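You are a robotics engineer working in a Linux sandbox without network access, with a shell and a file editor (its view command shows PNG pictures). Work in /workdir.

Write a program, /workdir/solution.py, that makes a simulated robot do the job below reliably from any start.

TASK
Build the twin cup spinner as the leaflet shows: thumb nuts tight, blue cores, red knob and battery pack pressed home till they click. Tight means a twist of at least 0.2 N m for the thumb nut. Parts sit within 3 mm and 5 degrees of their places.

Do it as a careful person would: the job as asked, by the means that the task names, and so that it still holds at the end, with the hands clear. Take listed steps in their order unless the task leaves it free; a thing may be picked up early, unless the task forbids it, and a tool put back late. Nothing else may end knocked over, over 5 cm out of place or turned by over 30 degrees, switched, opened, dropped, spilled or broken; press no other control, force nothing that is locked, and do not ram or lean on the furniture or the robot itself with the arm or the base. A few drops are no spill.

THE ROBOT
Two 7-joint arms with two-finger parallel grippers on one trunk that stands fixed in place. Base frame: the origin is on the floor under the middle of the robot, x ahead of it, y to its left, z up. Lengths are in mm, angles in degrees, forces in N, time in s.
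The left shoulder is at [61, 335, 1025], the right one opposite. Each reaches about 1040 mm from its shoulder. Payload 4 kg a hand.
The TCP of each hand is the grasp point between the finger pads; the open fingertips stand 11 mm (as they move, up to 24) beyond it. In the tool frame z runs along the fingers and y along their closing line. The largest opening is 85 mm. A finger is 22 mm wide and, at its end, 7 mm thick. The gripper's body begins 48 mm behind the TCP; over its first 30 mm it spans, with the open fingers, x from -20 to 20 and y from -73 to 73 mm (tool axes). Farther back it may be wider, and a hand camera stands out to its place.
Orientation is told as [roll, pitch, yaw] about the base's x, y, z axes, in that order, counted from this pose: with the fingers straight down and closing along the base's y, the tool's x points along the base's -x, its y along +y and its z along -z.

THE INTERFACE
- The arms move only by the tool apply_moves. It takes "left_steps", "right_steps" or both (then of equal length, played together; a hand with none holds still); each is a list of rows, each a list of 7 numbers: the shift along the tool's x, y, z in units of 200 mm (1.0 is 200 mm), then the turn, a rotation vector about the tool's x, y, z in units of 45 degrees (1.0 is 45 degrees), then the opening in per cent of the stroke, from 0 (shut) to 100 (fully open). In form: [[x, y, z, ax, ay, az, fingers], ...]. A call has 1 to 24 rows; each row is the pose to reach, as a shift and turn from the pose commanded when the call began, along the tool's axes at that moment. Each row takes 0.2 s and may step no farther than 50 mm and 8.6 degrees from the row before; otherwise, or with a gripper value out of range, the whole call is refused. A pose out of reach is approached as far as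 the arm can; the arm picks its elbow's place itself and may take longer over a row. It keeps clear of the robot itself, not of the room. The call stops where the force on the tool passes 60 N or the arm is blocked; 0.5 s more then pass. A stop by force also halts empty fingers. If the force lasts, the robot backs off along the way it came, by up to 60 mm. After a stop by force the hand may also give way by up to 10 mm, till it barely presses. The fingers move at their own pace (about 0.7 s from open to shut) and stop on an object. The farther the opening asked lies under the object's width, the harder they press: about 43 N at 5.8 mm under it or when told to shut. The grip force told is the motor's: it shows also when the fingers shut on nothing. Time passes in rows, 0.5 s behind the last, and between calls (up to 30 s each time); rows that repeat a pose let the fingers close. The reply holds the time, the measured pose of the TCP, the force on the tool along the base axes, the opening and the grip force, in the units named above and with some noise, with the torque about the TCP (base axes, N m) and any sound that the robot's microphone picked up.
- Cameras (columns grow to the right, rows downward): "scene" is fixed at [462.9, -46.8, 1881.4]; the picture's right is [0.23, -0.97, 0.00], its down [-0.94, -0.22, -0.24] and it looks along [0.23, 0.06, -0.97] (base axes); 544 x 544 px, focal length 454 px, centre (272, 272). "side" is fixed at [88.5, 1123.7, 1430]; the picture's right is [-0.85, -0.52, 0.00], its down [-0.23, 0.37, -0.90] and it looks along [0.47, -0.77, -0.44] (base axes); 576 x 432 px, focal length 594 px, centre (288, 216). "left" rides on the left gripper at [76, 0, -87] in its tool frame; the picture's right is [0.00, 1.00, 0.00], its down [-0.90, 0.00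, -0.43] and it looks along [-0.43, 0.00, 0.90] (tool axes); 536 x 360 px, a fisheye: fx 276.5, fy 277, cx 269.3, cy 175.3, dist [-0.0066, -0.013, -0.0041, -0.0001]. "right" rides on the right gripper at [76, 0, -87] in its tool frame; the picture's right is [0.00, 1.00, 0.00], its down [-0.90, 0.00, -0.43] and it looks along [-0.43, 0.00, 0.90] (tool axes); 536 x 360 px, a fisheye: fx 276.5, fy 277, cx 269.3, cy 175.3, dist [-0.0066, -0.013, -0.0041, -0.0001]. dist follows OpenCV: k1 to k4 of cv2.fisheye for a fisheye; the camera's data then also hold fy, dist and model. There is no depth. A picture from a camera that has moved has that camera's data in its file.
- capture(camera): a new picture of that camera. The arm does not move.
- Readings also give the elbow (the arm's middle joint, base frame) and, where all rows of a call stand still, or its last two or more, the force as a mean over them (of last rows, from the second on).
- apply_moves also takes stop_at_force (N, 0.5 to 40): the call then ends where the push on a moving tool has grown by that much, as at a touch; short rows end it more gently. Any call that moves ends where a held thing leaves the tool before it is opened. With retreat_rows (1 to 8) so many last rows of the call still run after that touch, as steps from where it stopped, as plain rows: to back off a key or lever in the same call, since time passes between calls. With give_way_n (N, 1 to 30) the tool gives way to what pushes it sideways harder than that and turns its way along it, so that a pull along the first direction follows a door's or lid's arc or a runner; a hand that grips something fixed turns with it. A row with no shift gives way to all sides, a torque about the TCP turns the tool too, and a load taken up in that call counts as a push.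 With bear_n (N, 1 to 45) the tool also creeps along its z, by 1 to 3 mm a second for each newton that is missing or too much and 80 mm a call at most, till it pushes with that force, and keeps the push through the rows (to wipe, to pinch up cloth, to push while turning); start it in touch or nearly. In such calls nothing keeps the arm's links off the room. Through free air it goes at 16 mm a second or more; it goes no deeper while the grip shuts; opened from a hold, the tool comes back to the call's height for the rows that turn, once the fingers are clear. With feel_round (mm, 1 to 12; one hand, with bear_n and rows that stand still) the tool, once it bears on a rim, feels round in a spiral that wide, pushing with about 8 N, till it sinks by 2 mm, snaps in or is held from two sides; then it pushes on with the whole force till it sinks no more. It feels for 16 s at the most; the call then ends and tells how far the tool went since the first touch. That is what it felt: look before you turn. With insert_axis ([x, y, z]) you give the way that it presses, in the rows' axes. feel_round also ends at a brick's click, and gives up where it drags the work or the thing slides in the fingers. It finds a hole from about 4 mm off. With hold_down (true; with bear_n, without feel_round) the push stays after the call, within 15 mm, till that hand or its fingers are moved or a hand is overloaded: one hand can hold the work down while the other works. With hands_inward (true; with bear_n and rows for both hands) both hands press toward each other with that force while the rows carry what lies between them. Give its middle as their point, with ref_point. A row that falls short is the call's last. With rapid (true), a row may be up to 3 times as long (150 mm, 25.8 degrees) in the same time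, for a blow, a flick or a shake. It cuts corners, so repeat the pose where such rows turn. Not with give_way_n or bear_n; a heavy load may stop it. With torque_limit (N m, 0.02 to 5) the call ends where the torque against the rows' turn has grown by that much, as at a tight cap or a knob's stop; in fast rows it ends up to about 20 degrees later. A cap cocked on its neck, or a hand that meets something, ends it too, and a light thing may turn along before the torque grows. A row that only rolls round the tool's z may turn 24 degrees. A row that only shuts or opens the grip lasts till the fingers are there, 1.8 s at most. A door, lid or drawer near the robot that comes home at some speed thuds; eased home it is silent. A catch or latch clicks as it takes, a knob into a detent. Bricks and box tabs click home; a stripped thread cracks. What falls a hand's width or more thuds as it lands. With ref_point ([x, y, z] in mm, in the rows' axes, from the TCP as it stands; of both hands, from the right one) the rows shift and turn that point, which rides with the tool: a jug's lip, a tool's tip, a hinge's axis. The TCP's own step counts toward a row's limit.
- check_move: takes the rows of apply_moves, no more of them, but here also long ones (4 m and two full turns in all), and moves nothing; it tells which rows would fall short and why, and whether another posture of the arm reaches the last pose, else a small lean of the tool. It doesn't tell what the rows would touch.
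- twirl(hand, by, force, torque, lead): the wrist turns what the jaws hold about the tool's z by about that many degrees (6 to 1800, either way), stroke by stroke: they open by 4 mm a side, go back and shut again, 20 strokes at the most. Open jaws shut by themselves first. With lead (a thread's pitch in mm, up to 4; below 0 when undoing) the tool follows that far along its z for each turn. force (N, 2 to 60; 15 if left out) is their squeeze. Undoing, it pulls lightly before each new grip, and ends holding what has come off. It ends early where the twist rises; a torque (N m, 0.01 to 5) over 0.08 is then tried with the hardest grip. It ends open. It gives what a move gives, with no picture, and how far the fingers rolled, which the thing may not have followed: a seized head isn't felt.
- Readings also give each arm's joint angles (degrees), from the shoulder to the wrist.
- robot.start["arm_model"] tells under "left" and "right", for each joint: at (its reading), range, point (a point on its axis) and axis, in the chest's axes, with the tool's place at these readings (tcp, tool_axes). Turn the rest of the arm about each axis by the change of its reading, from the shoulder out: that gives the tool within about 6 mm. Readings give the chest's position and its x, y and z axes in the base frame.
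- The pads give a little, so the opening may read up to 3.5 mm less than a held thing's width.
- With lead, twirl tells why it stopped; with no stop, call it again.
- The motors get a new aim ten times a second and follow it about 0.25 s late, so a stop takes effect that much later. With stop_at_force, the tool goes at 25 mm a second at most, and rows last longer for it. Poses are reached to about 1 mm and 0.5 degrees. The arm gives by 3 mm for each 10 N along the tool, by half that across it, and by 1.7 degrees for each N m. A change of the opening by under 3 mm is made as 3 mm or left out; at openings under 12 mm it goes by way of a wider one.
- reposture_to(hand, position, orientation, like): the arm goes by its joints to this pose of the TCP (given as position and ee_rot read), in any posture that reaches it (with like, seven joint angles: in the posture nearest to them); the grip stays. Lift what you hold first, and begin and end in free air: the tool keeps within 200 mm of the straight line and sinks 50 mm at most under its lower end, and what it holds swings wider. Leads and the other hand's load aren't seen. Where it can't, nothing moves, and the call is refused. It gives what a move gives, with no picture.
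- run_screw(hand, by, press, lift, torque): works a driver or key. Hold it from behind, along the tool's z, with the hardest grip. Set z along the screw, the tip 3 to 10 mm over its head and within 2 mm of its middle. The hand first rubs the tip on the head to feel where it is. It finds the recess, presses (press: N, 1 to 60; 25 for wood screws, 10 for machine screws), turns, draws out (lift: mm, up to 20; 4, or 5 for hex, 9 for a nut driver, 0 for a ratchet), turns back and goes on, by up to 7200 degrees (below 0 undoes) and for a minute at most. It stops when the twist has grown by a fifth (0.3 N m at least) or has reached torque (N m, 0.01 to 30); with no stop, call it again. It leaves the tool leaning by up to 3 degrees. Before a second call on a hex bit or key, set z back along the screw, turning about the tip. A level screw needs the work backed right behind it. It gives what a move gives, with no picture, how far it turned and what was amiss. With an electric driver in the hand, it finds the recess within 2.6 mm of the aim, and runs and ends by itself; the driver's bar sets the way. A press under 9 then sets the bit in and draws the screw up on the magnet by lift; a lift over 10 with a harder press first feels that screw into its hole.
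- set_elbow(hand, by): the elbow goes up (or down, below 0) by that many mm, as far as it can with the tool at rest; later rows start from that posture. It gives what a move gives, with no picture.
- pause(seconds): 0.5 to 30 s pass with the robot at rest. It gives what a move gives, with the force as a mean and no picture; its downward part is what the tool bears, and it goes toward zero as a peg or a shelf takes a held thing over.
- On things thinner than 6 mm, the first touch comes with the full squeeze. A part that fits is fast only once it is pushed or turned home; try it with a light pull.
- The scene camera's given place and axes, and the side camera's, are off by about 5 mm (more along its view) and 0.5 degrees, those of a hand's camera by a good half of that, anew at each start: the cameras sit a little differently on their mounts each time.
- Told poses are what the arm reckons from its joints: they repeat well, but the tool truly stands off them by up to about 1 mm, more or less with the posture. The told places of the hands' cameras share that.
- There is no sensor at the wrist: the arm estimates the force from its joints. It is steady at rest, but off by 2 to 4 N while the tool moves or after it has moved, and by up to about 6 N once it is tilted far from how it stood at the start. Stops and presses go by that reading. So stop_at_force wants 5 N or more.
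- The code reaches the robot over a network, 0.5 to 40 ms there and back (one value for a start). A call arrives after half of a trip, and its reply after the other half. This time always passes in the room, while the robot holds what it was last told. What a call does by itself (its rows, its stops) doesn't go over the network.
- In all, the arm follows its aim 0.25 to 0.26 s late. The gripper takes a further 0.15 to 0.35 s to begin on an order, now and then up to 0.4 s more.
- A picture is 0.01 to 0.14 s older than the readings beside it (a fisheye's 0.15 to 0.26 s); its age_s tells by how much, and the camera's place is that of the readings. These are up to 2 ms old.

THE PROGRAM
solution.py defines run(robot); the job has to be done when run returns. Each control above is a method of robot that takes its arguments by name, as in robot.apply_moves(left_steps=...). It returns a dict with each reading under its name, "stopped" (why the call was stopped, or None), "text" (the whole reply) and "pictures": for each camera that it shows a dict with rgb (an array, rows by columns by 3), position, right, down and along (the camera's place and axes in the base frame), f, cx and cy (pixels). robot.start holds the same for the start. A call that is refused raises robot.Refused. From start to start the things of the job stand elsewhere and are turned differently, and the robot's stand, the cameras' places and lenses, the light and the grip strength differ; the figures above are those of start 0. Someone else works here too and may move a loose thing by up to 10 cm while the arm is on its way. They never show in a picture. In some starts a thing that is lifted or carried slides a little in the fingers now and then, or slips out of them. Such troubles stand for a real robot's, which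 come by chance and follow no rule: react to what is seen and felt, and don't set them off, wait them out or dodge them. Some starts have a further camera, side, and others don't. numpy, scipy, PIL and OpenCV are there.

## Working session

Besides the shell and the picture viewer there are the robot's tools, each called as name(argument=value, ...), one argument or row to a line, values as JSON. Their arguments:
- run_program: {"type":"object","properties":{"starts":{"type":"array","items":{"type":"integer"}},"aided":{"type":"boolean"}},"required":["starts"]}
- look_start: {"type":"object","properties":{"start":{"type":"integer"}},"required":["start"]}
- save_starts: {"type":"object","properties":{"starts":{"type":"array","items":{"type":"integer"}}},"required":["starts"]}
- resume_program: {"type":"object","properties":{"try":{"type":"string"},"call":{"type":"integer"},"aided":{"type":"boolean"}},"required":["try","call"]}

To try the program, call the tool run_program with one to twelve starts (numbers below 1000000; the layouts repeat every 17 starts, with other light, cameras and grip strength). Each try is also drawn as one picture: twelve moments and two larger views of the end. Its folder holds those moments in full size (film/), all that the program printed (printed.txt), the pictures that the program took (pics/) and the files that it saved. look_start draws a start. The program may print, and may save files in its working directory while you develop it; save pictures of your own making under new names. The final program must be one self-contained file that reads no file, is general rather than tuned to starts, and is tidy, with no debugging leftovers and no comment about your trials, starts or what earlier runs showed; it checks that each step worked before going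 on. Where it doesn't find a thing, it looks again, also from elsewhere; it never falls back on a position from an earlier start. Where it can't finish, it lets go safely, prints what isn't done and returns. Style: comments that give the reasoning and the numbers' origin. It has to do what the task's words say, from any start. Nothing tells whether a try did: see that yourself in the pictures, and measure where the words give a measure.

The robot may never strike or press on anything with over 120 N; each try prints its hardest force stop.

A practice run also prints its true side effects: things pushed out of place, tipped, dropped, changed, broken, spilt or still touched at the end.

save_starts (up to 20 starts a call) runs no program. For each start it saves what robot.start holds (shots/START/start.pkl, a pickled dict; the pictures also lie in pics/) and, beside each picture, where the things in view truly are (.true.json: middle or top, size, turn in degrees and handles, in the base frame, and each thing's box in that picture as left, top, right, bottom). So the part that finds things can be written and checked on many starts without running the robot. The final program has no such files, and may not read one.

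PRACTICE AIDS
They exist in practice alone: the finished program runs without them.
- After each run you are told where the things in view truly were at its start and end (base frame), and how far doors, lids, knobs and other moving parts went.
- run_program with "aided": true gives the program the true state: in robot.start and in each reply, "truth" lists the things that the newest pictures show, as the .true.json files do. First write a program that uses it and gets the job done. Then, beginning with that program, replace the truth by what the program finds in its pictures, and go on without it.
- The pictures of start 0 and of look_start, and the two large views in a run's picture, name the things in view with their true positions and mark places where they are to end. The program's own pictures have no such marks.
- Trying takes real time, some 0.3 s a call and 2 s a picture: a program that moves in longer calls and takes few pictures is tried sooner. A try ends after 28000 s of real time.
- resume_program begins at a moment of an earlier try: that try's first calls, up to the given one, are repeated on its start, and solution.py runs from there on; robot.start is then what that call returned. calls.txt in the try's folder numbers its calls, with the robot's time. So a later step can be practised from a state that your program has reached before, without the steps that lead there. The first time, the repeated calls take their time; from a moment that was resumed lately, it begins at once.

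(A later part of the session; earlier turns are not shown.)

View /workdir/v/a.png

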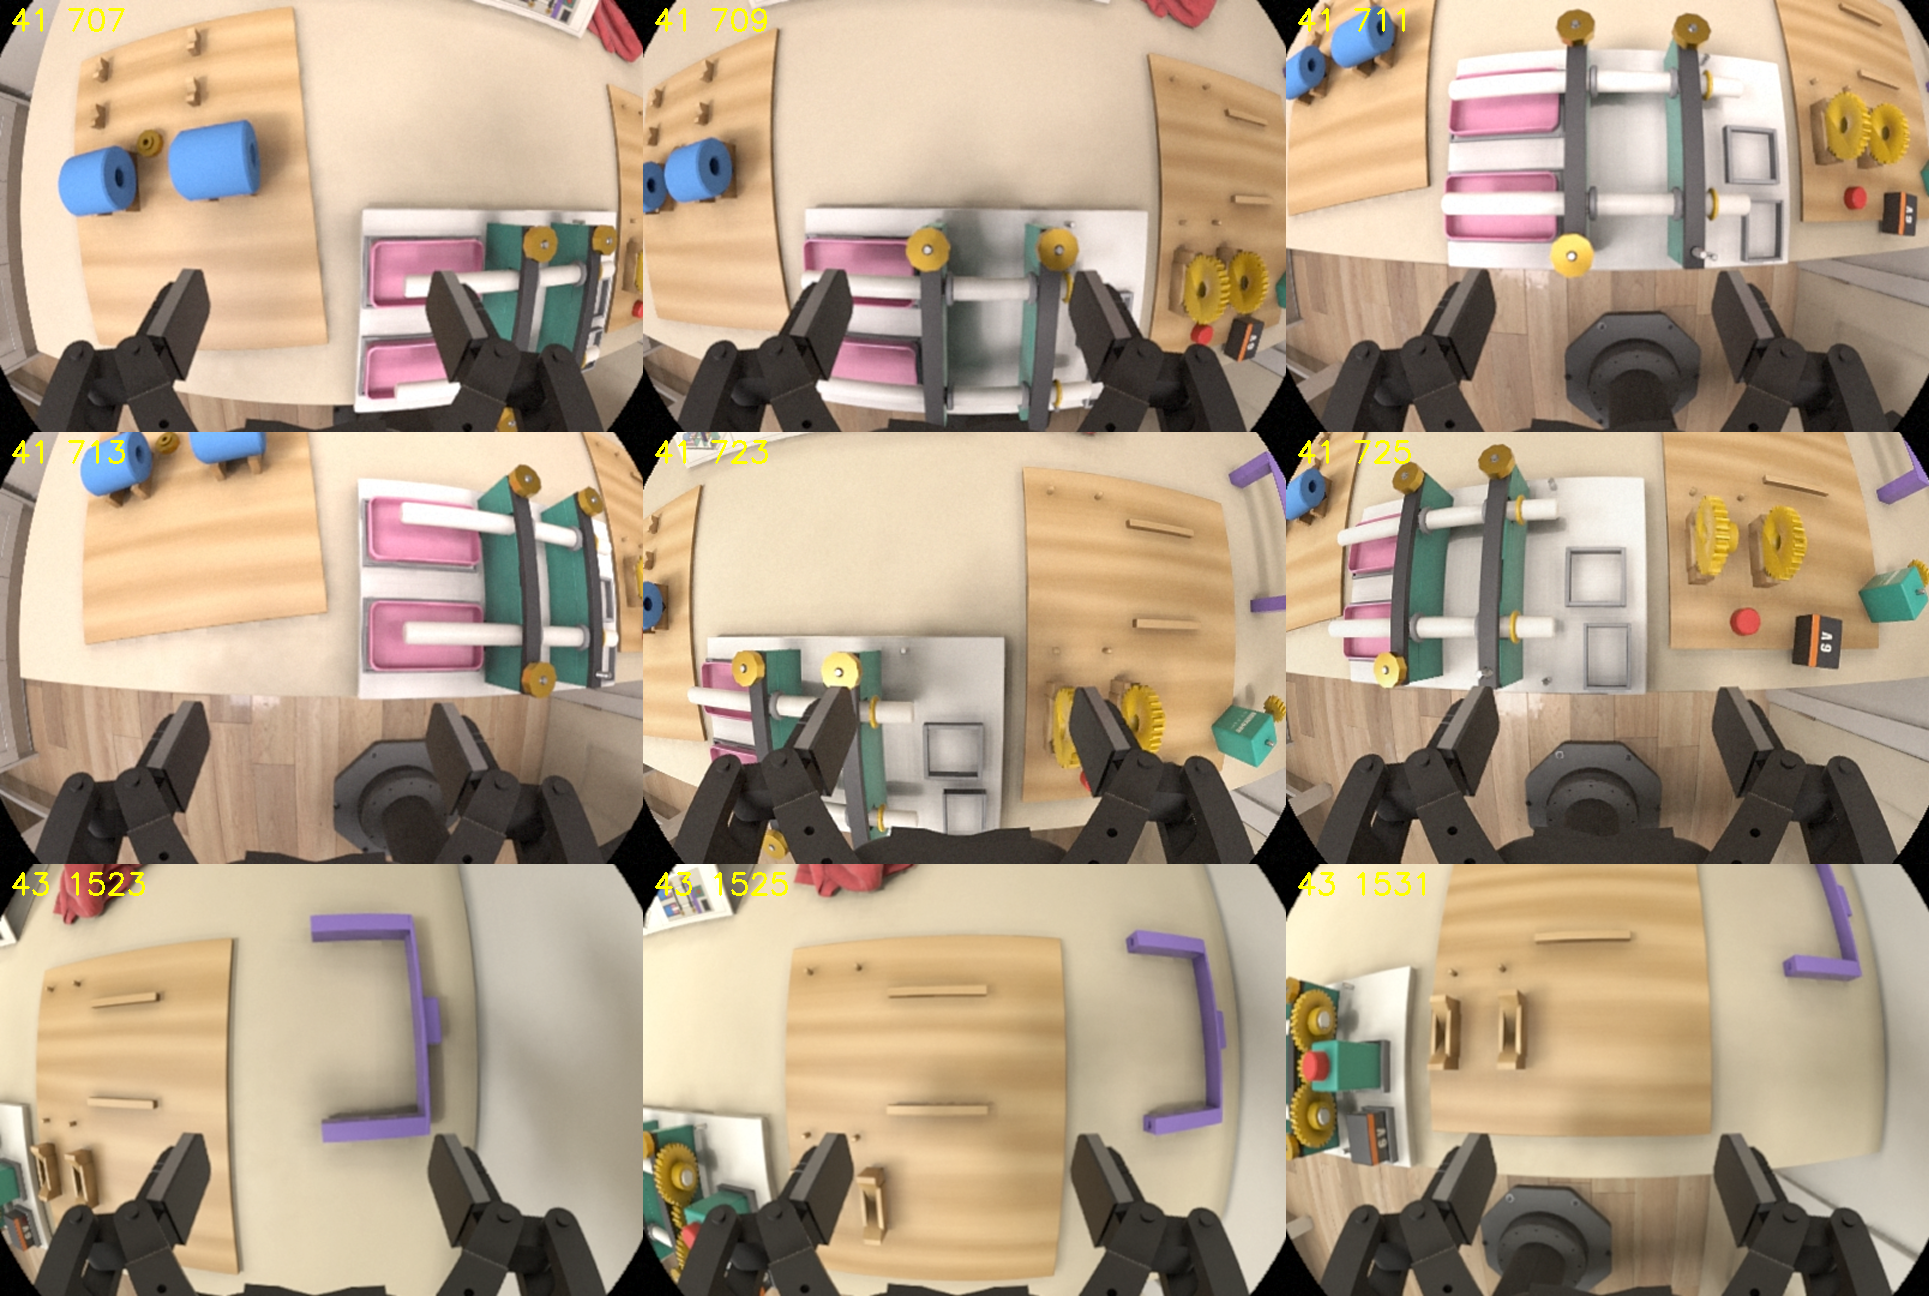

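```bash
cd /workdir && wc -l src/*.py solution.py && cat src/d_finding.py
```

```text
   237 src/a_geometry.py
   151 src/b_shapes.py
   256 src/c_vision.py
   471 src/d_finding.py
   190 src/e_arms.py
   147 src/f_grips.py
   290 src/g_bench.py
   106 src/h_base.py
   100 src/i_seats.py
   150 src/j_fetching.py
   278 src/k_fitting.py
   140 src/z_run.py
  2516 solution.py
  5032 total


# ---------------------------------------------------------------- finding parts

WORK_DEPTH = 910.0  # Beyond this x no hand gets down to the table; the leaflet stands there.
CHANCE = np.random.default_rng(0)
UPRIGHT, ON_BACK, ON_FRONT, ON_LEFT, ON_RIGHT, UPSIDE_DOWN = (
    turn(v) for v in (0 * X, -90 * Y, 90 * Y, -90 * X, 90 * X, 180 * X))


class Look:
    """What tells a kind of part: its colours, the ways it can lie (the usual one first), how high the tray's
    cradles hold it, a mark that shows which way round it is, and the turns that leave its outline much the same."""

    def __init__(self, colours, rests, cradle=0.0, mark=None, flips=()):
        self.colours, self.rests, self.cradle, self.mark = colours.split(), rests, cradle, mark
        self.flips = [pose(pivot, turn(vector)) @ pose(np.negative(pivot)) for pivot, vector in flips]


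# Large parts of clear colour come first: once found, they explain pixels that could pass for the others.
LOOKS = {
    "core": Look("blue", [UPRIGHT, ON_BACK, ON_FRONT], 15.5, flips=[((-30, 0, 0), 180 * Z)]),
    "pan": Look("pink", [UPRIGHT, UPSIDE_DOWN, ON_BACK, ON_LEFT]),
    "guard": Look("purple", [UPRIGHT, ON_BACK]),
    "block": Look("teal", [UPRIGHT, ON_BACK]),
    "motor": Look("teal", [UPRIGHT, ON_FRONT, ON_LEFT, ON_RIGHT], 0,
                  ("gold", blocks(([-54, -15, 37], [-43, 15, 67]))),
                  [((0, 0, 0), angle * Z) for angle in (90, 180, 270)]),
    "arbor": Look("white", [UPRIGHT], 11.5, ("gold", blocks(([79, -11, -11], [87, 11, 11]))),
                  [((0, 0, 0), 180 * Z)]),
    "gear": Look("gold", [UPRIGHT, ON_BACK, ON_FRONT], 16.2, flips=[((5, 0, 0), 180 * Z)]),
    "bar": Look("black", [UPRIGHT, ON_BACK], 10.0),
    "battery": Look("black grey orange", [UPRIGHT, ON_BACK, ON_LEFT, UPSIDE_DOWN], 0,
                    ("orange", blocks(([15, -24, 30], [16.5, 24, 40]), ([-16.5, -24, 30], [-15, 24, 40]))),
                    [((0, 0, 19.8), vector) for vector in (180 * X, 90 * Y, -90 * Y)]),
    "knob": Look("red", [UPRIGHT, ON_BACK], flips=[((0, 0, 7.6), 180 * X)]),
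    "nut": Look("gold", [UPRIGHT, ON_BACK, UPSIDE_DOWN], flips=[((0, 0, 9), 180 * X)]),
}


def colours_of(kind):
    """All the colours that a part shows, or the plate, or the base's studs and sockets."""
    if kind in LOOKS:
        return LOOKS[kind].colours + ([LOOKS[kind].mark[0]] if LOOKS[kind].mark else [])
    return ["white"] if kind == "plate" else ["white", "grey", "black"]


class Rays:
    """Sample rays through the pixels of a colour (worth more than 0) and through those around them (less)."""

    def __init__(self, kind, views, known, anyhow, count=900):
        look, rows = LOOKS[kind], []
        front = next(body.place[0] for body in known if body.kind == "table")
        # Parts lie on or near the trays, which are 260 mm wide.
        sides = [body.place[1] + reach for body in known if body.kind == "tray" for reach in (-260, 260)]
        solid = [body for body in known if body.kind in LOOKS or body.kind in ("plate", "base")]
        for view in views:
            own = view.coloured(*look.colours)
            mark = view.coloured(look.mark[0]) if look.mark else np.zeros_like(own)
            # The pixels of another part may lie in front of this one, so they count less than bare ground.
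            bare = view.coloured("table", "wood")
            close = cv2.dilate(own.astype(np.uint8), np.ones((19, 19))) > 0
            step = 1 if kind in ("nut", "knob") else 2
            row, column = np.array(np.nonzero(close[::step, ::step])) * step
            pixels = np.stack([column, row], 1)
            ends = view.on_level(pixels, TABLE_TOP - 10)
            rays = unit(ends - view.place)
            keep = view.inside(pixels) & (rays[:, 2] < -0.45) & (ends[:, 0] < WORK_DEPTH + 60)
            keep &= view.on_level(pixels, TABLE_TOP)[:, 0] > front
            keep &= (ends[:, 1] > min(sides)) & (ends[:, 1] < max(sides))
            keep[keep] = ~view.covered(ends[keep], [view.hand], 2.5)
            for body in solid:
                taken = keep.copy()
                taken[keep] = view.covered(ends[keep], [body], 1.5)
                # A fallen part may lie in front of a known body, which then accounts only for its own colours.
                if anyhow and taken.any():
                    taken &= (own & view.coloured(*colours_of(body.kind)))[row, column]
                keep &= ~taken
            worth = np.where(own, 1.0, np.where(bare, -1.0, -0.4))[row, column]
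            rows.append(np.column_stack([np.tile(view.place, (len(ends), 1)), ends, worth, mark[row, column]])[keep])
        rows = np.vstack(rows)
        marks = rows[rows[:, 7] > 0]
        self.marks = marks[CHANCE.permutation(len(marks))[:80]]
        self.mark_worth = 3.0 * len(marks) / max(len(self.marks), 1)
        # Rays of the colour itself are the rarer ones and tell more, so up to half of the sample goes to them.
        parts = [part.copy() for part in (rows[rows[:, 6] > 0], rows[rows[:, 6] <= 0])]
        for part in parts:
            part[:, 6] *= max(len(part) / (count // 2), 1)
        self.rows = np.vstack([part[CHANCE.permutation(len(part))[:count // 2]] for part in parts])
        self.kind = kind

    def score(self, axes, places, stride=1):
        def hits(shape, rows, grow=0.0):
            eyes, ends = (np.matmul(rows[None, :, k:k + 3] - places[:, None], axes).reshape(-1, 3) for k in (0, 3))
            return shape.hides(eyes, ends, grow).reshape(len(places), -1)

        # The colour has to end where the part does: what spills over its outline belongs to something larger.
        rows = self.rows[::stride]
        inner, own = hits(SHAPES[self.kind], rows), rows[:, 6] > 0
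        spill = hits(SHAPES[self.kind], rows[own], 6.0) & ~inner[:, own]
        total = (inner @ rows[:, 6] - 0.5 * spill @ rows[own, 6]) * stride
        if len(self.marks):
            total += hits(LOOKS[self.kind].mark[1], self.marks).sum(1) * self.mark_worth
        return total


def guesses(rays, rests, loose, perches):
    """The poses that cover most of a part's colour, best first, by random trials and their refinement.

    A part that is not loose stands level; a loose one may also lean on something. It lies on the table,
    on a tray, in a cradle, or at one of the heights in perches.
    """
    kind = rays.kind
    model = Body(kind, SHAPES[kind], np.eye(4))
    seeds = rays.rows[rays.rows[:, 6] > 0]
    if len(seeds) < 20:
        return []
    count, lines, brood = 500 + 300 * len(rests), 8, 16
    rest = np.array(rests)[CHANCE.integers(len(rests), size=count)]
    axes = turn(np.outer(CHANCE.uniform(0, 360, count), Z)) @ rest
    floors = [0.0, TRAY_THICKNESS, TRAY_THICKNESS + LOOKS[kind].cradle] + list(perches)
    heights = TABLE_TOP + CHANCE.choice(floors, count) + np.abs(rest[:, 2]) @ (model.high - model.middle)
    seeds = seeds[CHANCE.integers(len(seeds), size=count)]
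    eyes, sights = seeds[:, :3], seeds[:, 3:6] - seeds[:, :3]
    centres = eyes + sights * ((heights - eyes[:, 2]) / sights[:, 2])[:, None]

    def rated(axes, centres, stride=1):
        return rays.score(axes, centres - axes @ model.middle, stride) - 1e6 * (centres[:, 0] > WORK_DEPTH)

    # No spot gets more than half of the lines of search, lest one patch of colour take them all.
    scores, best = rated(axes, centres, 3), []
    for n in np.argsort(-scores):
        if len(best) < lines and sum(length(centres[n] - centres[k]) < 1.5 * model.radius for k in best) < lines // 2:
            best.append(n)
    best = (best * lines)[:lines]
    axes, centres = axes[best], centres[best]
    for size in np.geomspace(0.3 * model.radius + 2, 0.7, 12):
        wobble = CHANCE.normal(size=(lines, brood, 6)) * size * CHANCE.choice([0.15, 1], (lines, brood, 6))
        wobble[:, 0] = 0
        wobble *= [1, 1, 0.3, 0.7 * loose, 0.7 * loose, 1]
        new_axes = turn(np.degrees(wobble[..., 3:].reshape(-1, 3)) / model.radius) @ np.repeat(axes, brood, 0)
        new_centres = (centres[:, None] + wobble[..., :3]).reshape(-1, 3)
        scores = rated(new_axes, new_centres)
        best = scores.reshape(lines, brood).argmax(1) + brood * np.arange(lines)
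        axes, centres, scores = new_axes[best], new_centres[best], scores[best]
    return [(scores[n], model.at(pose(centres[n] - axes[n] @ model.middle, axes[n])))
            for n in np.argsort(-scores) if scores[n] > 0]


def edge_hits(body, views, others):
    return np.concatenate([Outline(view, body, others, 1.5).hits() for view in views])


def joint_support(bodies, views, others):
    """How well the views bear bodies out: the share of their visible edges that they show."""
    hits = np.concatenate([edge_hits(body, views, others) for body in bodies])
    return hits.sum() / (len(hits) + 8)


def support(body, views, others):
    return joint_support([body], views, others)


def colour_share(view, part, others):
    """How much of what the view should show of a part, its rim aside, is of the part's colour."""
    pixels = np.mgrid[:view.size[0]:3, :view.size[1]:3].reshape(2, -1).T
    pixels = pixels[view.inside(pixels)]
    points = view.place + view.rays(pixels) * length(part.centre - view.place)
    keep = view.covered(2 * points - view.place, [part], -1.5)
    keep[keep] = ~view.covered(points[keep], [view.hand] + [body for body in others if body is not part])
    return view.coloured(*LOOKS[part.kind].colours)[pixels[keep, 1], pixels[keep, 0]].sum() / (keep.sum() + 1)


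def shows(view, part, others):
    """Whether a close view bears a part out: by its edges or, where teeth or shade spoil those, by its colour too."""
    proof = support(part, [view], others)
    return proof > 0.48 or proof > 0.28 and colour_share(view, part, others) > 0.6


def by_hub(part, view, others, may_lean):
    """A nut or knob, turned over if a close view clearly says so. From afar little but its head shows.

    The wrong way round wins by 2 edge samples at the most, and the right one mostly by 8 to 25.
    """
    both = [settle(part.at(part.frame @ flip), [view], others, may_lean)
            for flip in [np.eye(4)] + LOOKS[part.kind].flips]
    return both[1] if evidence(both[1], [view], others) > evidence(both[0], [view], others) + 5 else part


def by_stripe(battery, view):
    """The battery's pose, turned over if its stripe clearly shows at the other end; its edges fit either way."""
    colour, stripe = LOOKS["battery"].mark
    ends = view.place + 1000 * view.rays(np.argwhere(view.coloured(colour))[:, ::-1])
    frames = battery.frame, battery.frame @ LOOKS["battery"].flips[0]
    here, there = (view.covered(ends, [Body("stripe", stripe, frame)]).sum() for frame in frames)
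    return frames[1] if there > 3 * here + 30 else frames[0]


def evidence(body, views, others, par=0.45):
    """Ranks poses of one part: an edge that shows counts for a pose, one that fails to counts against it."""
    return (edge_hits(body, views, others) - par).sum()


def refine(bodies, views, others, sigma, spans=(), reaches=(3, 2, 1.5)):
    """Fits bodies that move as one to the views, first by a search over each of the spans.

    Shifts and turns are about the first body's centre, in level axes with x along its longest side.
    """
    first = bodies[0]
    frame = pose(first.centre, yaw=bearing(first.frame[:3, (first.high - first.low).argmax()]))
    freedom = Freedom(sigma, bodies, [frame] * len(bodies))
    pairs = [(view, body) for view in views for body in bodies]
    for span in spans:
        search(pairs, freedom, span, others + bodies)
    fit(pairs, [freedom], others + bodies, reaches)


def levelled(body):
    """The body with its steepest axis set upright."""
    axes = body.frame[:3, :3]
    axis = np.abs(axes[2]).argmax()
    up = axes[:, axis] * np.sign(axes[2, axis])
    level = turn(unit(np.cross(up, Z)) * angle_between(up, Z)) @ axes
    return body.at(pose(body.centre - level @ body.middle, level))


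def ground(points, known):
    """The height of the table, tray or plate under each point."""
    height = np.full(len(points), TABLE_TOP)
    for body in known:
        if body.kind in ("tray", "plate"):
            local = carry(inverse(body.frame), points)
            height[(np.abs(local[:, :2]) < body.high[:2]).all(1)] = body.place[2]
    return height


def lowered(body, known):
    """The body moved up or down till it just touches the ground."""
    skin = body.skin
    return body.at(shifted(body.frame, Z * (ground(skin, known) - skin[:, 2]).max()))


def ways_to_lie(body, known, may_lean):
    """The poses near the body's in which it can be at rest: level, on its cradle, or leaning on a board's edge."""
    level = lowered(levelled(body), known)
    ways = [level]
    if LOOKS[body.kind].cradle:
        ways.append(level.at(shifted(level.frame, Z * LOOKS[body.kind].cradle)))
    for board in (b for b in known if may_lean and b.kind in ("tray", "plate")):
        local = carry(inverse(board.frame), body.centre)[:2]
        beyond = np.abs(local) - board.high[:2]
        if -3 < beyond.max() < body.radius:
            outward = board.frame[:3, beyond.argmax()] * np.sign(local[beyond.argmax()])
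            for angle in (8, 16, 28, 42):
                axes = turn(np.cross(Z, outward) * angle) @ level.frame[:3, :3]
                ways.append(lowered(body.at(pose(body.centre - axes @ body.middle, axes)), known))
    return ways


def slid(body, views, known):
    """A long part moved along itself to where most of its cross edges show; its long edges fit anywhere."""
    axis, shifts = body.frame[:3, (body.high - body.low).argmax()], spread(-70, 70, 0.7)
    score = np.zeros(len(shifts))
    for view in views:
        outline = Outline(view, body, known, 1)
        if len(outline.points):
            slope = view.slope(outline.world(), outline.normals)
            cross = np.abs(unit(slope) @ axis) > 0.4
            pixels = view.project(outline.world()[cross, None] + shifts[:, None] * axis)
            step = 0.7 * outline.normals[cross, None]
            if cross.any():
                one, other = view.read(view.channels, pixels + step), view.read(view.channels, pixels - step)
                change = np.linalg.norm(one - other, axis=2) / (25 + (one + other)[..., 0] / 2)
                score += (change / (change + 0.15) * view.inside(pixels)).sum(0)
    return body.at(shifted(body.frame, axis * shifts[score.argmax()]))


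def settle(body, views, known, may_lean=True):
    """A loose part fitted in the best of the ways that it can lie, or freely if none of them will do."""
    slide = [5 + body.radius / 10, 0, 0, 0, 0, 0]
    options = []
    for way in ways_to_lie(body, known, may_lean):
        lean = 0 if np.abs(way.frame[2, :3]).max() > 0.9999 else 4
        refine([way], views, known, [8, 8, 0.3, lean, lean, 5], [[6, 6, 0, 0, 0, min(200 / body.radius, 4)], slide])
        if body.kind in ("arbor", "bar"):
            way = slid(way, views, known)
            refine([way], views, known, [2, 2, 0.3, lean, lean, 1])
        # A fit with more freedom always matches a little better, so it has to win by a margin.
        options.append((evidence(way, views, known, 0.48 if lean else 0.45), way))
    best = max(options, key=lambda pair: pair[0])
    if support(best[1], views, known) < 0.6:
        free = body.at(body.frame)
        refine([free], views, known, [5, 5, 4, 8, 8, 5], [slide], (4, 3, 2, 1.5))
        best = max(best, (evidence(free, views, known, 0.6), free), key=lambda pair: pair[0])
    return best[1]


def is_real(body, views, known):
    """True parts show over 0.6 of their edges, and mere patches of their colour under 0.45.

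    One that is mostly hidden has too few edges to tell by; but it can't lack its colour, be inside another part,
    or float higher than a cradle.
    """
    gap = min([other.gap(body.skin) for other in known if other.kind in LOOKS], default=np.inf)
    rests = gap < 8 or (body.skin[:, 2] - ground(body.skin, known)).min() < 25
    return (rests and gap > -4.5 and support(body, views, known) > 0.5
            and max(colour_share(view, body, known) for view in views) > 0.3)


def find(kind, views, known, anyhow=False):
    """The likeliest part of a kind that the known bodies don't account for; None if the views show none."""
    look = LOOKS[kind]
    rests = look.rests if anyhow or kind == "battery" else [UPRIGHT]
    loose = anyhow or kind in ("nut", "knob", "battery", "motor", "pan")
    perches = PLATE_THICKNESS + np.array([0, 20, 45, 70]) if anyhow else ()  # It may have fallen on the work.
    decoys = []
    for attempt in range(4):
        rays = Rays(kind, views, known + decoys, anyhow)
        options, found, tried = guesses(rays, rests, loose, perches), [], []
        for score, guess in options:
            if len(tried) < 3 and score > 0.4 * options[0][0] and not any(alike(guess, other) for other in tried):
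                best_views = facing(views, guess, known)
                body = settle(guess, best_views, known)
                tried += [guess]
                if not any(alike(body, other) for _, other in found):
                    for way in [body] + [settle(body.at(body.frame @ flip), best_views, known) for flip in look.flips]:
                        if is_real(way, best_views, known):
                            way.views = facing(views, way, known)
                            colour = max(rays.score(way.frame[None, :3, :3], way.place[None])[0], 0)
                            likely = 1 if way.frame[2, 2] > -0.3 else 0.8  # Few parts lie upside down.
                            found.append((evidence(way, best_views, known) * colour * likely, way))
        if found or not tried:
            return max(found, key=lambda pair: pair[0])[1] if found else None
        # The first miss may be bad luck in the trials; after that, what was tried is set aside.
        decoys += tried if attempt else []
    return None


def facing(views, body, others=(), most=3):
    """The few views that show a body best: near, not at the picture's rim, and not hidden."""
    points = body.skin[::len(body.shape.skin) // 30 + 1]
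    solid = [other for other in others if other is not body and other.kind in LOOKS]

    def worth(view):
        toward = body.centre - view.place
        seen = view.inside(view.project(points))
        seen[seen] = ~view.covered(points[seen], solid + [view.hand])
        return seen.mean() / length(toward) * np.clip(unit(toward) @ view.frame[:3, 2] - 0.4, 0.0, 0.5)

    worths = np.array([worth(view) for view in views])
    return [views[n] for n in np.argsort(-worths)[:most] if worths[n] >= 0.3 * worths.max()]


def alike(body, other):
    """Whether two poses of a kind fill about the same space in the same way."""
    apart = turn_vector(inverse(body.frame) @ other.frame)
    if body.kind in ROUND:
        apart = angle_between(body.frame[:3, ROUND[body.kind]], other.frame[:3, ROUND[body.kind]])
    elif body.kind in TWOFOLD:
        apart = min(length(apart), length(turn_vector(inverse(body.frame) @ other.frame @ pose(yaw=180))))
    return length(apart) < 12 and length(body.centre - other.centre) < 8


def find_table(views):
    """The table as a body, its origin on the front edge: there the top's colour gives way to the floor's."""
    xs = spread(400, 580, 2)
    grid = np.stack(np.meshgrid(xs, spread(-500, 500, 10), [TABLE_TOP]), -1)[:, :, 0]
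    votes = np.zeros(len(xs))
    for view in views:
        pixels = view.project(grid)
        seen = view.inside(pixels) & ~view.covered(grid.reshape(-1, 3), [view.hand], 3).reshape(grid.shape[:2])
        light = view.read(view.channels, pixels)[..., 0] * view.read(np.float32(view.coloured("table")), pixels)
        votes[3:-3] += ((light[:, 6:] - light[:, :-6]) * (seen[:, 6:] & seen[:, :-6])).sum(0)
    return Body("table", blocks(([0, -900, -40], [700, 900, 0])), pose([xs[votes.argmax()], 0, TABLE_TOP]))


def find_boards(kind, count, views, table):
    """Plates or trays: in a plan of the table, the rectangles with most of their colour inside and least outside."""
    colour, top = ("white", PLATE_THICKNESS) if kind == "plate" else ("wood", TRAY_THICKNESS)
    cell, steps = 4.0, np.arange(-190, 191)
    grid = np.stack(np.meshgrid(700 + cell * steps, cell * steps, [TABLE_TOP + top]), -1)[:, :, 0]
    within = (grid[..., 0] > table.place[0]) & (grid[..., 0] < WORK_DEPTH + 40) & (np.abs(grid[..., 1]) < 650)
    votes, looks = np.zeros((2, *within.shape), np.float32)
    for view in views:
        pixels = view.project(grid)
        seen = within & view.inside(pixels) & (unit(grid - view.place)[..., 2] < -0.6)
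        seen[seen] = ~view.covered(grid[seen], [view.hand], 3)
        other = view.coloured("table", "wood" if kind == "plate" else "table")
        votes += seen * view.read(np.float32(view.coloured(colour)) - other, pixels)
        looks += seen
    plan, boards = votes / (looks + np.float32(0.5)), []
    size = np.rint(SHAPES[kind].corners.max(0)[:2] / cell).astype(int) * 2 + 1
    for _ in range(count):
        options = []
        for yaw in np.arange(-90, 90, 1.5):
            warp = cv2.getRotationMatrix2D((190, 190), yaw, 1)
            turned = cv2.warpAffine(plan, warp, plan.shape)
            inner, outer = (cv2.boxFilter(turned, -1, tuple(size + rim), normalize=False) for rim in (0, 8))
            _, score, _, spot = cv2.minMaxLoc(2 * inner - outer)
            options.append((score, yaw, *(cv2.invertAffineTransform(warp) @ [*spot, 1] - 190) * cell))
        _, yaw, x, y = max(options)
        boards.append(Body(kind, SHAPES[kind], pose([700 + x, y, TABLE_TOP + top], yaw=yaw)))
        plan[(np.abs(carry(inverse(boards[-1].frame), grid)[..., :2]) < boards[-1].high[:2]).all(-1)] = -0.5
        refine(boards[-1:], views, [], [5, 5, 0, 0, 0, 2], [[5, 5, 0, 0, 0, 1.5]])
    return boards


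def find_work(work, views, table):
    """Moves the plate and all on it to where the views show them.

    The plate's outline fits either way round; what stands on it tells which.
    """
    plate, options = find_boards("plate", 1, views, table)[0], []
    for frame in (plate.frame, plate.frame @ pose(yaw=180), work[0].frame):
        trial = [body.at(frame @ inverse(work[0].frame) @ body.frame) for body in work]
        near = facing(views, trial[0], most=6)
        refine(trial, near, [], [5, 5, 0, 0, 0, 3], [[4, 4, 0, 0, 0, 1.5]])
        options.append((joint_support(trial[1:], near, trial), trial))
    proof, best = max(options, key=lambda pair: pair[0])
    if proof < 0.4:
        raise Trouble("the base is not to be seen")
    for body, moved in zip(work, best):
        body.frame = moved.frame


def find_clutter(views, known):
    """Points of the table that hold something else than parts of the job, or that no view shows to be bare."""
    grid = np.stack(np.meshgrid(spread(480, 960, 8), spread(-640, 640, 8), [TABLE_TOP + 1]), -1).reshape(-1, 3)
    grid = grid[ground(grid, known) == TABLE_TOP]
    solid = [body for body in known if body.kind not in ("table", "wall")]
    bare, looks = np.zeros((2, len(grid)))
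    for view in views:
        pixels = view.project(grid)
        seen = view.inside(pixels) & (unit(grid - view.place)[:, 2] < -0.5)
        seen[seen] = ~view.covered(grid[seen], solid + [view.hand], 2)
        bare += seen * view.read(np.float32(view.coloured("table")), pixels[None])[0]
        looks += seen
    # Deep shadow along a board's edge is no clutter.
    edge = np.any([ground(grid + 14 * way, known) > TABLE_TOP for way in (X, -X, Y, -Y)], axis=0)
    return grid[(bare < 0.4 * looks + 0.1) & ~edge]


def seat_on_pads(views):
    """A first fit of a hand camera's place on its mount, by where the open pads show."""
    mount = Freedom([2.5, 2.5, 2.5, 0.3, 0.3, 0.3], views, [view.frame for view in views])
    pairs = [(view, Body("fingers", pad_edges(WIDEST), view.hand.frame)) for view in views]
    search(pairs, mount, [7, 7, 6, 0, 0, 0], [])
    fit(pairs, [mount], [])


def calibrate(cameras, groups, known):
    """Fits each hand camera's seat on its mount, with the hand's own pads and groups of bodies on the table.

    The pads fix the camera's place in the tool, and the things seen from several places fix its axes.
    """
    pairs, freedoms = [], []
    for views in cameras:
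        mount = Freedom([2.5, 2.5, 2.5, 0.3, 0.3, 0.3], views, [view.frame for view in views])
        errors = [inverse(view.told) @ view.frame for view in views]
        mount.total = np.concatenate([errors[0][:3, 3], turn_vector(errors[0])])
        freedoms.append(mount)
        for view in views:
            # The arm's own error moves hand and camera together, differently in each posture.
            pads = Body("fingers", pad_edges(WIDEST), view.hand.frame)
            freedoms.append(Freedom([0.6, 0.6, 0.6, 0.1, 0.1, 0.12], [view, pads], [pads.frame] * 2))
            pairs += [(view, body) for body in [pads] + sum(groups, [])]
    for group in groups:
        freedoms.append(Freedom([5, 5, 0, 0, 0, 3], group, [pose(group[0].centre)] * len(group)))
    fit(pairs, freedoms, known, (5, 4, 3, 2, 2, 1.5))
    mounts = [pose(f.total[:3], turn(f.total[3:])) for f in freedoms if f.sigma[0] == 2.5]
    return mounts
```

```bash
cd /workdir && cat src/j_fetching.py
```

```text
# ---------------------------------------------------------------- getting a part into a grip that serves

def plan_fitting(bench, seat, part, others):
    way = seat.direction(bench)
    # A part that goes on sideways hides its seat unless the camera is ahead of it; the motor's pinion hides its foot.
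    camera_side = bench.base[:3, 0] if seat.kind == "motor" else way * [1, 1, 0]
    return plan_carry(part, twins(seat.kind, seat.frame(bench)), seat.arms(bench), others, bench.ceiling(),
                      -way * (seat.entry + HOVER), 30, 2 * camera_side)


def free_spots(bench, part, rest, room, toward, on_plate):
    """Places where the part can stand flat with room all round, nearest to toward first; each a list of poses."""
    boards = [body for body in bench.known if body.kind in ("tray", "plate")]
    taken = [body.skin for body in bench.others(part, *boards) if body.kind not in ("table", "wall")]
    tree = cKDTree(np.vstack(taken + [bench.clutter])[:, :2])
    front = bench.scenery[0].place[0]
    grid = np.stack(np.meshgrid(spread(front + 40, 840, 12), spread(-540, 540, 12), [0]), -1).reshape(-1, 3)
    grid[:, 2] = ground(grid, boards)
    grid = grid[on_plate | (grid[:, 2] < TABLE_TOP + 12)]
    grid = grid[np.argsort(np.linalg.norm((grid - toward)[:, :2], axis=1))]
    models, fits = [], []
    for yaw in range(0, 360, 30):
        model = part.at(pose(axes=turn(Z * yaw) @ rest))
        model.frame = shifted(model.frame, -model.centre * [1, 1, 0] - lowest(model) * Z)
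        outline = np.unique(np.rint(model.skin[:, :2] / 12), axis=0) * 12
        feet = (grid[:, None] + np.pad(outline + 6 * unit(outline), [(0, 0), (0, 1)])).reshape(-1, 3)
        good = (ground(feet, boards) == feet[:, 2]) & (feet[:, 0] > front + 15)
        good[good] = tree.query(feet[good, :2], distance_upper_bound=room)[0] > room
        models.append(model)
        fits.append(good.reshape(len(grid), -1).all(1))
    fits, offered = np.array(fits).T, []
    for place, fit_at in zip(grid[fits.any(1)], fits[fits.any(1)]):
        if all(length(place - other) > 35 for other in offered):
            offered.append(place)
            yield [shifted(model.frame, place) for model, good in zip(models, fit_at) if good]


def resting_places(bench, part, rest, room, toward, on_plate):
    """Like free_spots; but a part that would roll away goes into an empty cradle."""
    if rest is UPRIGHT and ROUND.get(part.kind) == 0:
        others = [other for other in bench.loose if other is not part]
        for cradle in bench.scenery:
            if cradle.shape is CRADLES[part.kind] and all(cradle.gap(other.skin) > 3 for other in others):
                yield twins(part.kind, cradle.frame)
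    else:
        yield from itertools.islice(free_spots(bench, part, rest, room, toward, on_plate), 25)


def plan_standing(bench, seat, part, others, enough=4):
    """A way to stand the part upright where a hand can take it anew for its seat; the best of the first few found."""
    options = []
    for goals in resting_places(bench, part, UPRIGHT, 22, seat.frame(bench)[:3, 3], True):
        first = plan_carry(part, goals, bench.arms, others, bench.ceiling(), 20 * Z)
        second = first and plan_fitting(bench, seat, part.at(first.goal), others)
        if second:
            options.append((first.cost + second.cost, first))
        if len(options) == enough:
            break
    return min(options, key=lambda option: option[0])[1] if options else None


def plan_staging(bench, seat, part):
    """A way to lay the part in the open, so turned that it can be stood upright from there; or a step toward that."""
    others, within, beyond = bench.others(part), [], []

    def lay(start, stop):
        # A nut is so small that a slanting finger meets the table first; it falls the last few millimetres.
        goals = twins(part.kind, shifted(stop, 4.5 * Z * (part.kind == "nut")))
        return plan_carry(part.at(start), goals, bench.arms, others, bench.ceiling(), 20 * Z)

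    def serves(stop):
        return plan_standing(bench, seat, part.at(stop), others, 1)

    rests = [rest for rest in LOOKS[part.kind].rests if rest[2, 2] > min(part.frame[2, 2], 0) - 0.5]
    rests = sorted(rests, key=lambda rest: angle_between(rest[2], part.frame[2, :3]))[:2]
    for room, rest in itertools.product((45, 25), rests):
        for stops in itertools.islice(resting_places(bench, part, rest, room, np.array([670, -100, 0]), False), 5):
            # The hand has to come from the side of the part's top, which is easiest if that faces the robot.
            for stop in sorted(stops, key=lambda stop: stop[0, 2])[:5]:
                first = lay(part.frame, stop)
                if first and serves(stop):
                    return first
                (within if first else beyond).append(first or stop)
    for stop in itertools.islice(filter(serves, beyond), 4):
        for first in sorted(within, key=lambda plan: plan.cost):
            if lay(first.goal, stop):
                return first
    return None


def plan_tipping(bench, bar):
    """A bar on its edge can't be pinched by its sides. Let go at a slant of over 30 degrees, it falls flat."""
    for goals in itertools.islice(free_spots(bench, bar, turn(-43 * Y), 25, bar.place, False), 10):
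        goals = [twin for goal in goals for twin in twins(bar.kind, shifted(goal, 5 * Z))]
        plan = plan_carry(bar, goals, bench.arms, bench.others(bar), bench.ceiling(), 20 * Z)
        if plan:
            return plan
    return None


def plan_clearing(bench, part, can_do):
    """A neighbour that keeps the hand from doing something with the part, and a plan to set it aside."""
    for other in sorted(bench.loose, key=lambda body: body.gap(part.skin, 90)):
        if other is not part and other.gap(part.skin, 90) < 90 and can_do(bench.others(part, other)):
            for goals in resting_places(bench, other, UPRIGHT, 65, other.place, False):
                goals = [goal for goal in goals if other.at(goal).gap(part.skin, 90) >= 90]
                plan = goals and plan_carry(other, goals, bench.arms, bench.others(other), bench.ceiling(), 20 * Z)
                if plan:
                    return other, plan
    return None


def next_carry(bench, seat):
    """The next part to take, the plan for it, and whether that ends in the seat."""
    parts = [part for part in bench.loose if part.kind == seat.kind]
    direct = [(part, plan_fitting(bench, seat, part, bench.others(part)), True) for part in parts]
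    if any(plan for _, plan, _ in direct):
        return min((option for option in direct if option[1]), key=lambda option: option[1].cost)

    def can_lift(part, others):
        return plan_carry(part, [shifted(part.frame, 5 * Z)], bench.arms, others, bench.ceiling())

    free = [part for part in parts if can_lift(part, bench.others(part))]
    for part in free:
        if part.kind == "bar" and abs(part.frame[2, 2]) < 0.5:
            plan = plan_tipping(bench, part)
        else:
            plan = plan_standing(bench, seat, part, bench.others(part)) or plan_staging(bench, seat, part)
        if plan:
            return part, plan, False
    for part in parts:
        clearing = (plan_clearing(bench, part, lambda others: plan_fitting(bench, seat, part, others))
                    or plan_clearing(bench, part, lambda others: can_lift(part, others)))
        if clearing:
            return *clearing, False
    raise Trouble(f"no grip on the {seat.kind} serves" if parts else f"no {seat.kind} is to be seen")


def fetch(bench, seat):
    """Takes up a part for the seat in a grip that serves to fit it."""
    for _ in range(8):
        part, plan, final = next_carry(bench, seat)
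        if bench.take(part, plan, bench.review):
            bench.lift(plan.arm)
            if final:
                return plan
            bench.set_down(plan.arm, plan.goal, plan.release_opening)
    raise Trouble(f"the {seat.kind} could not be taken")
```

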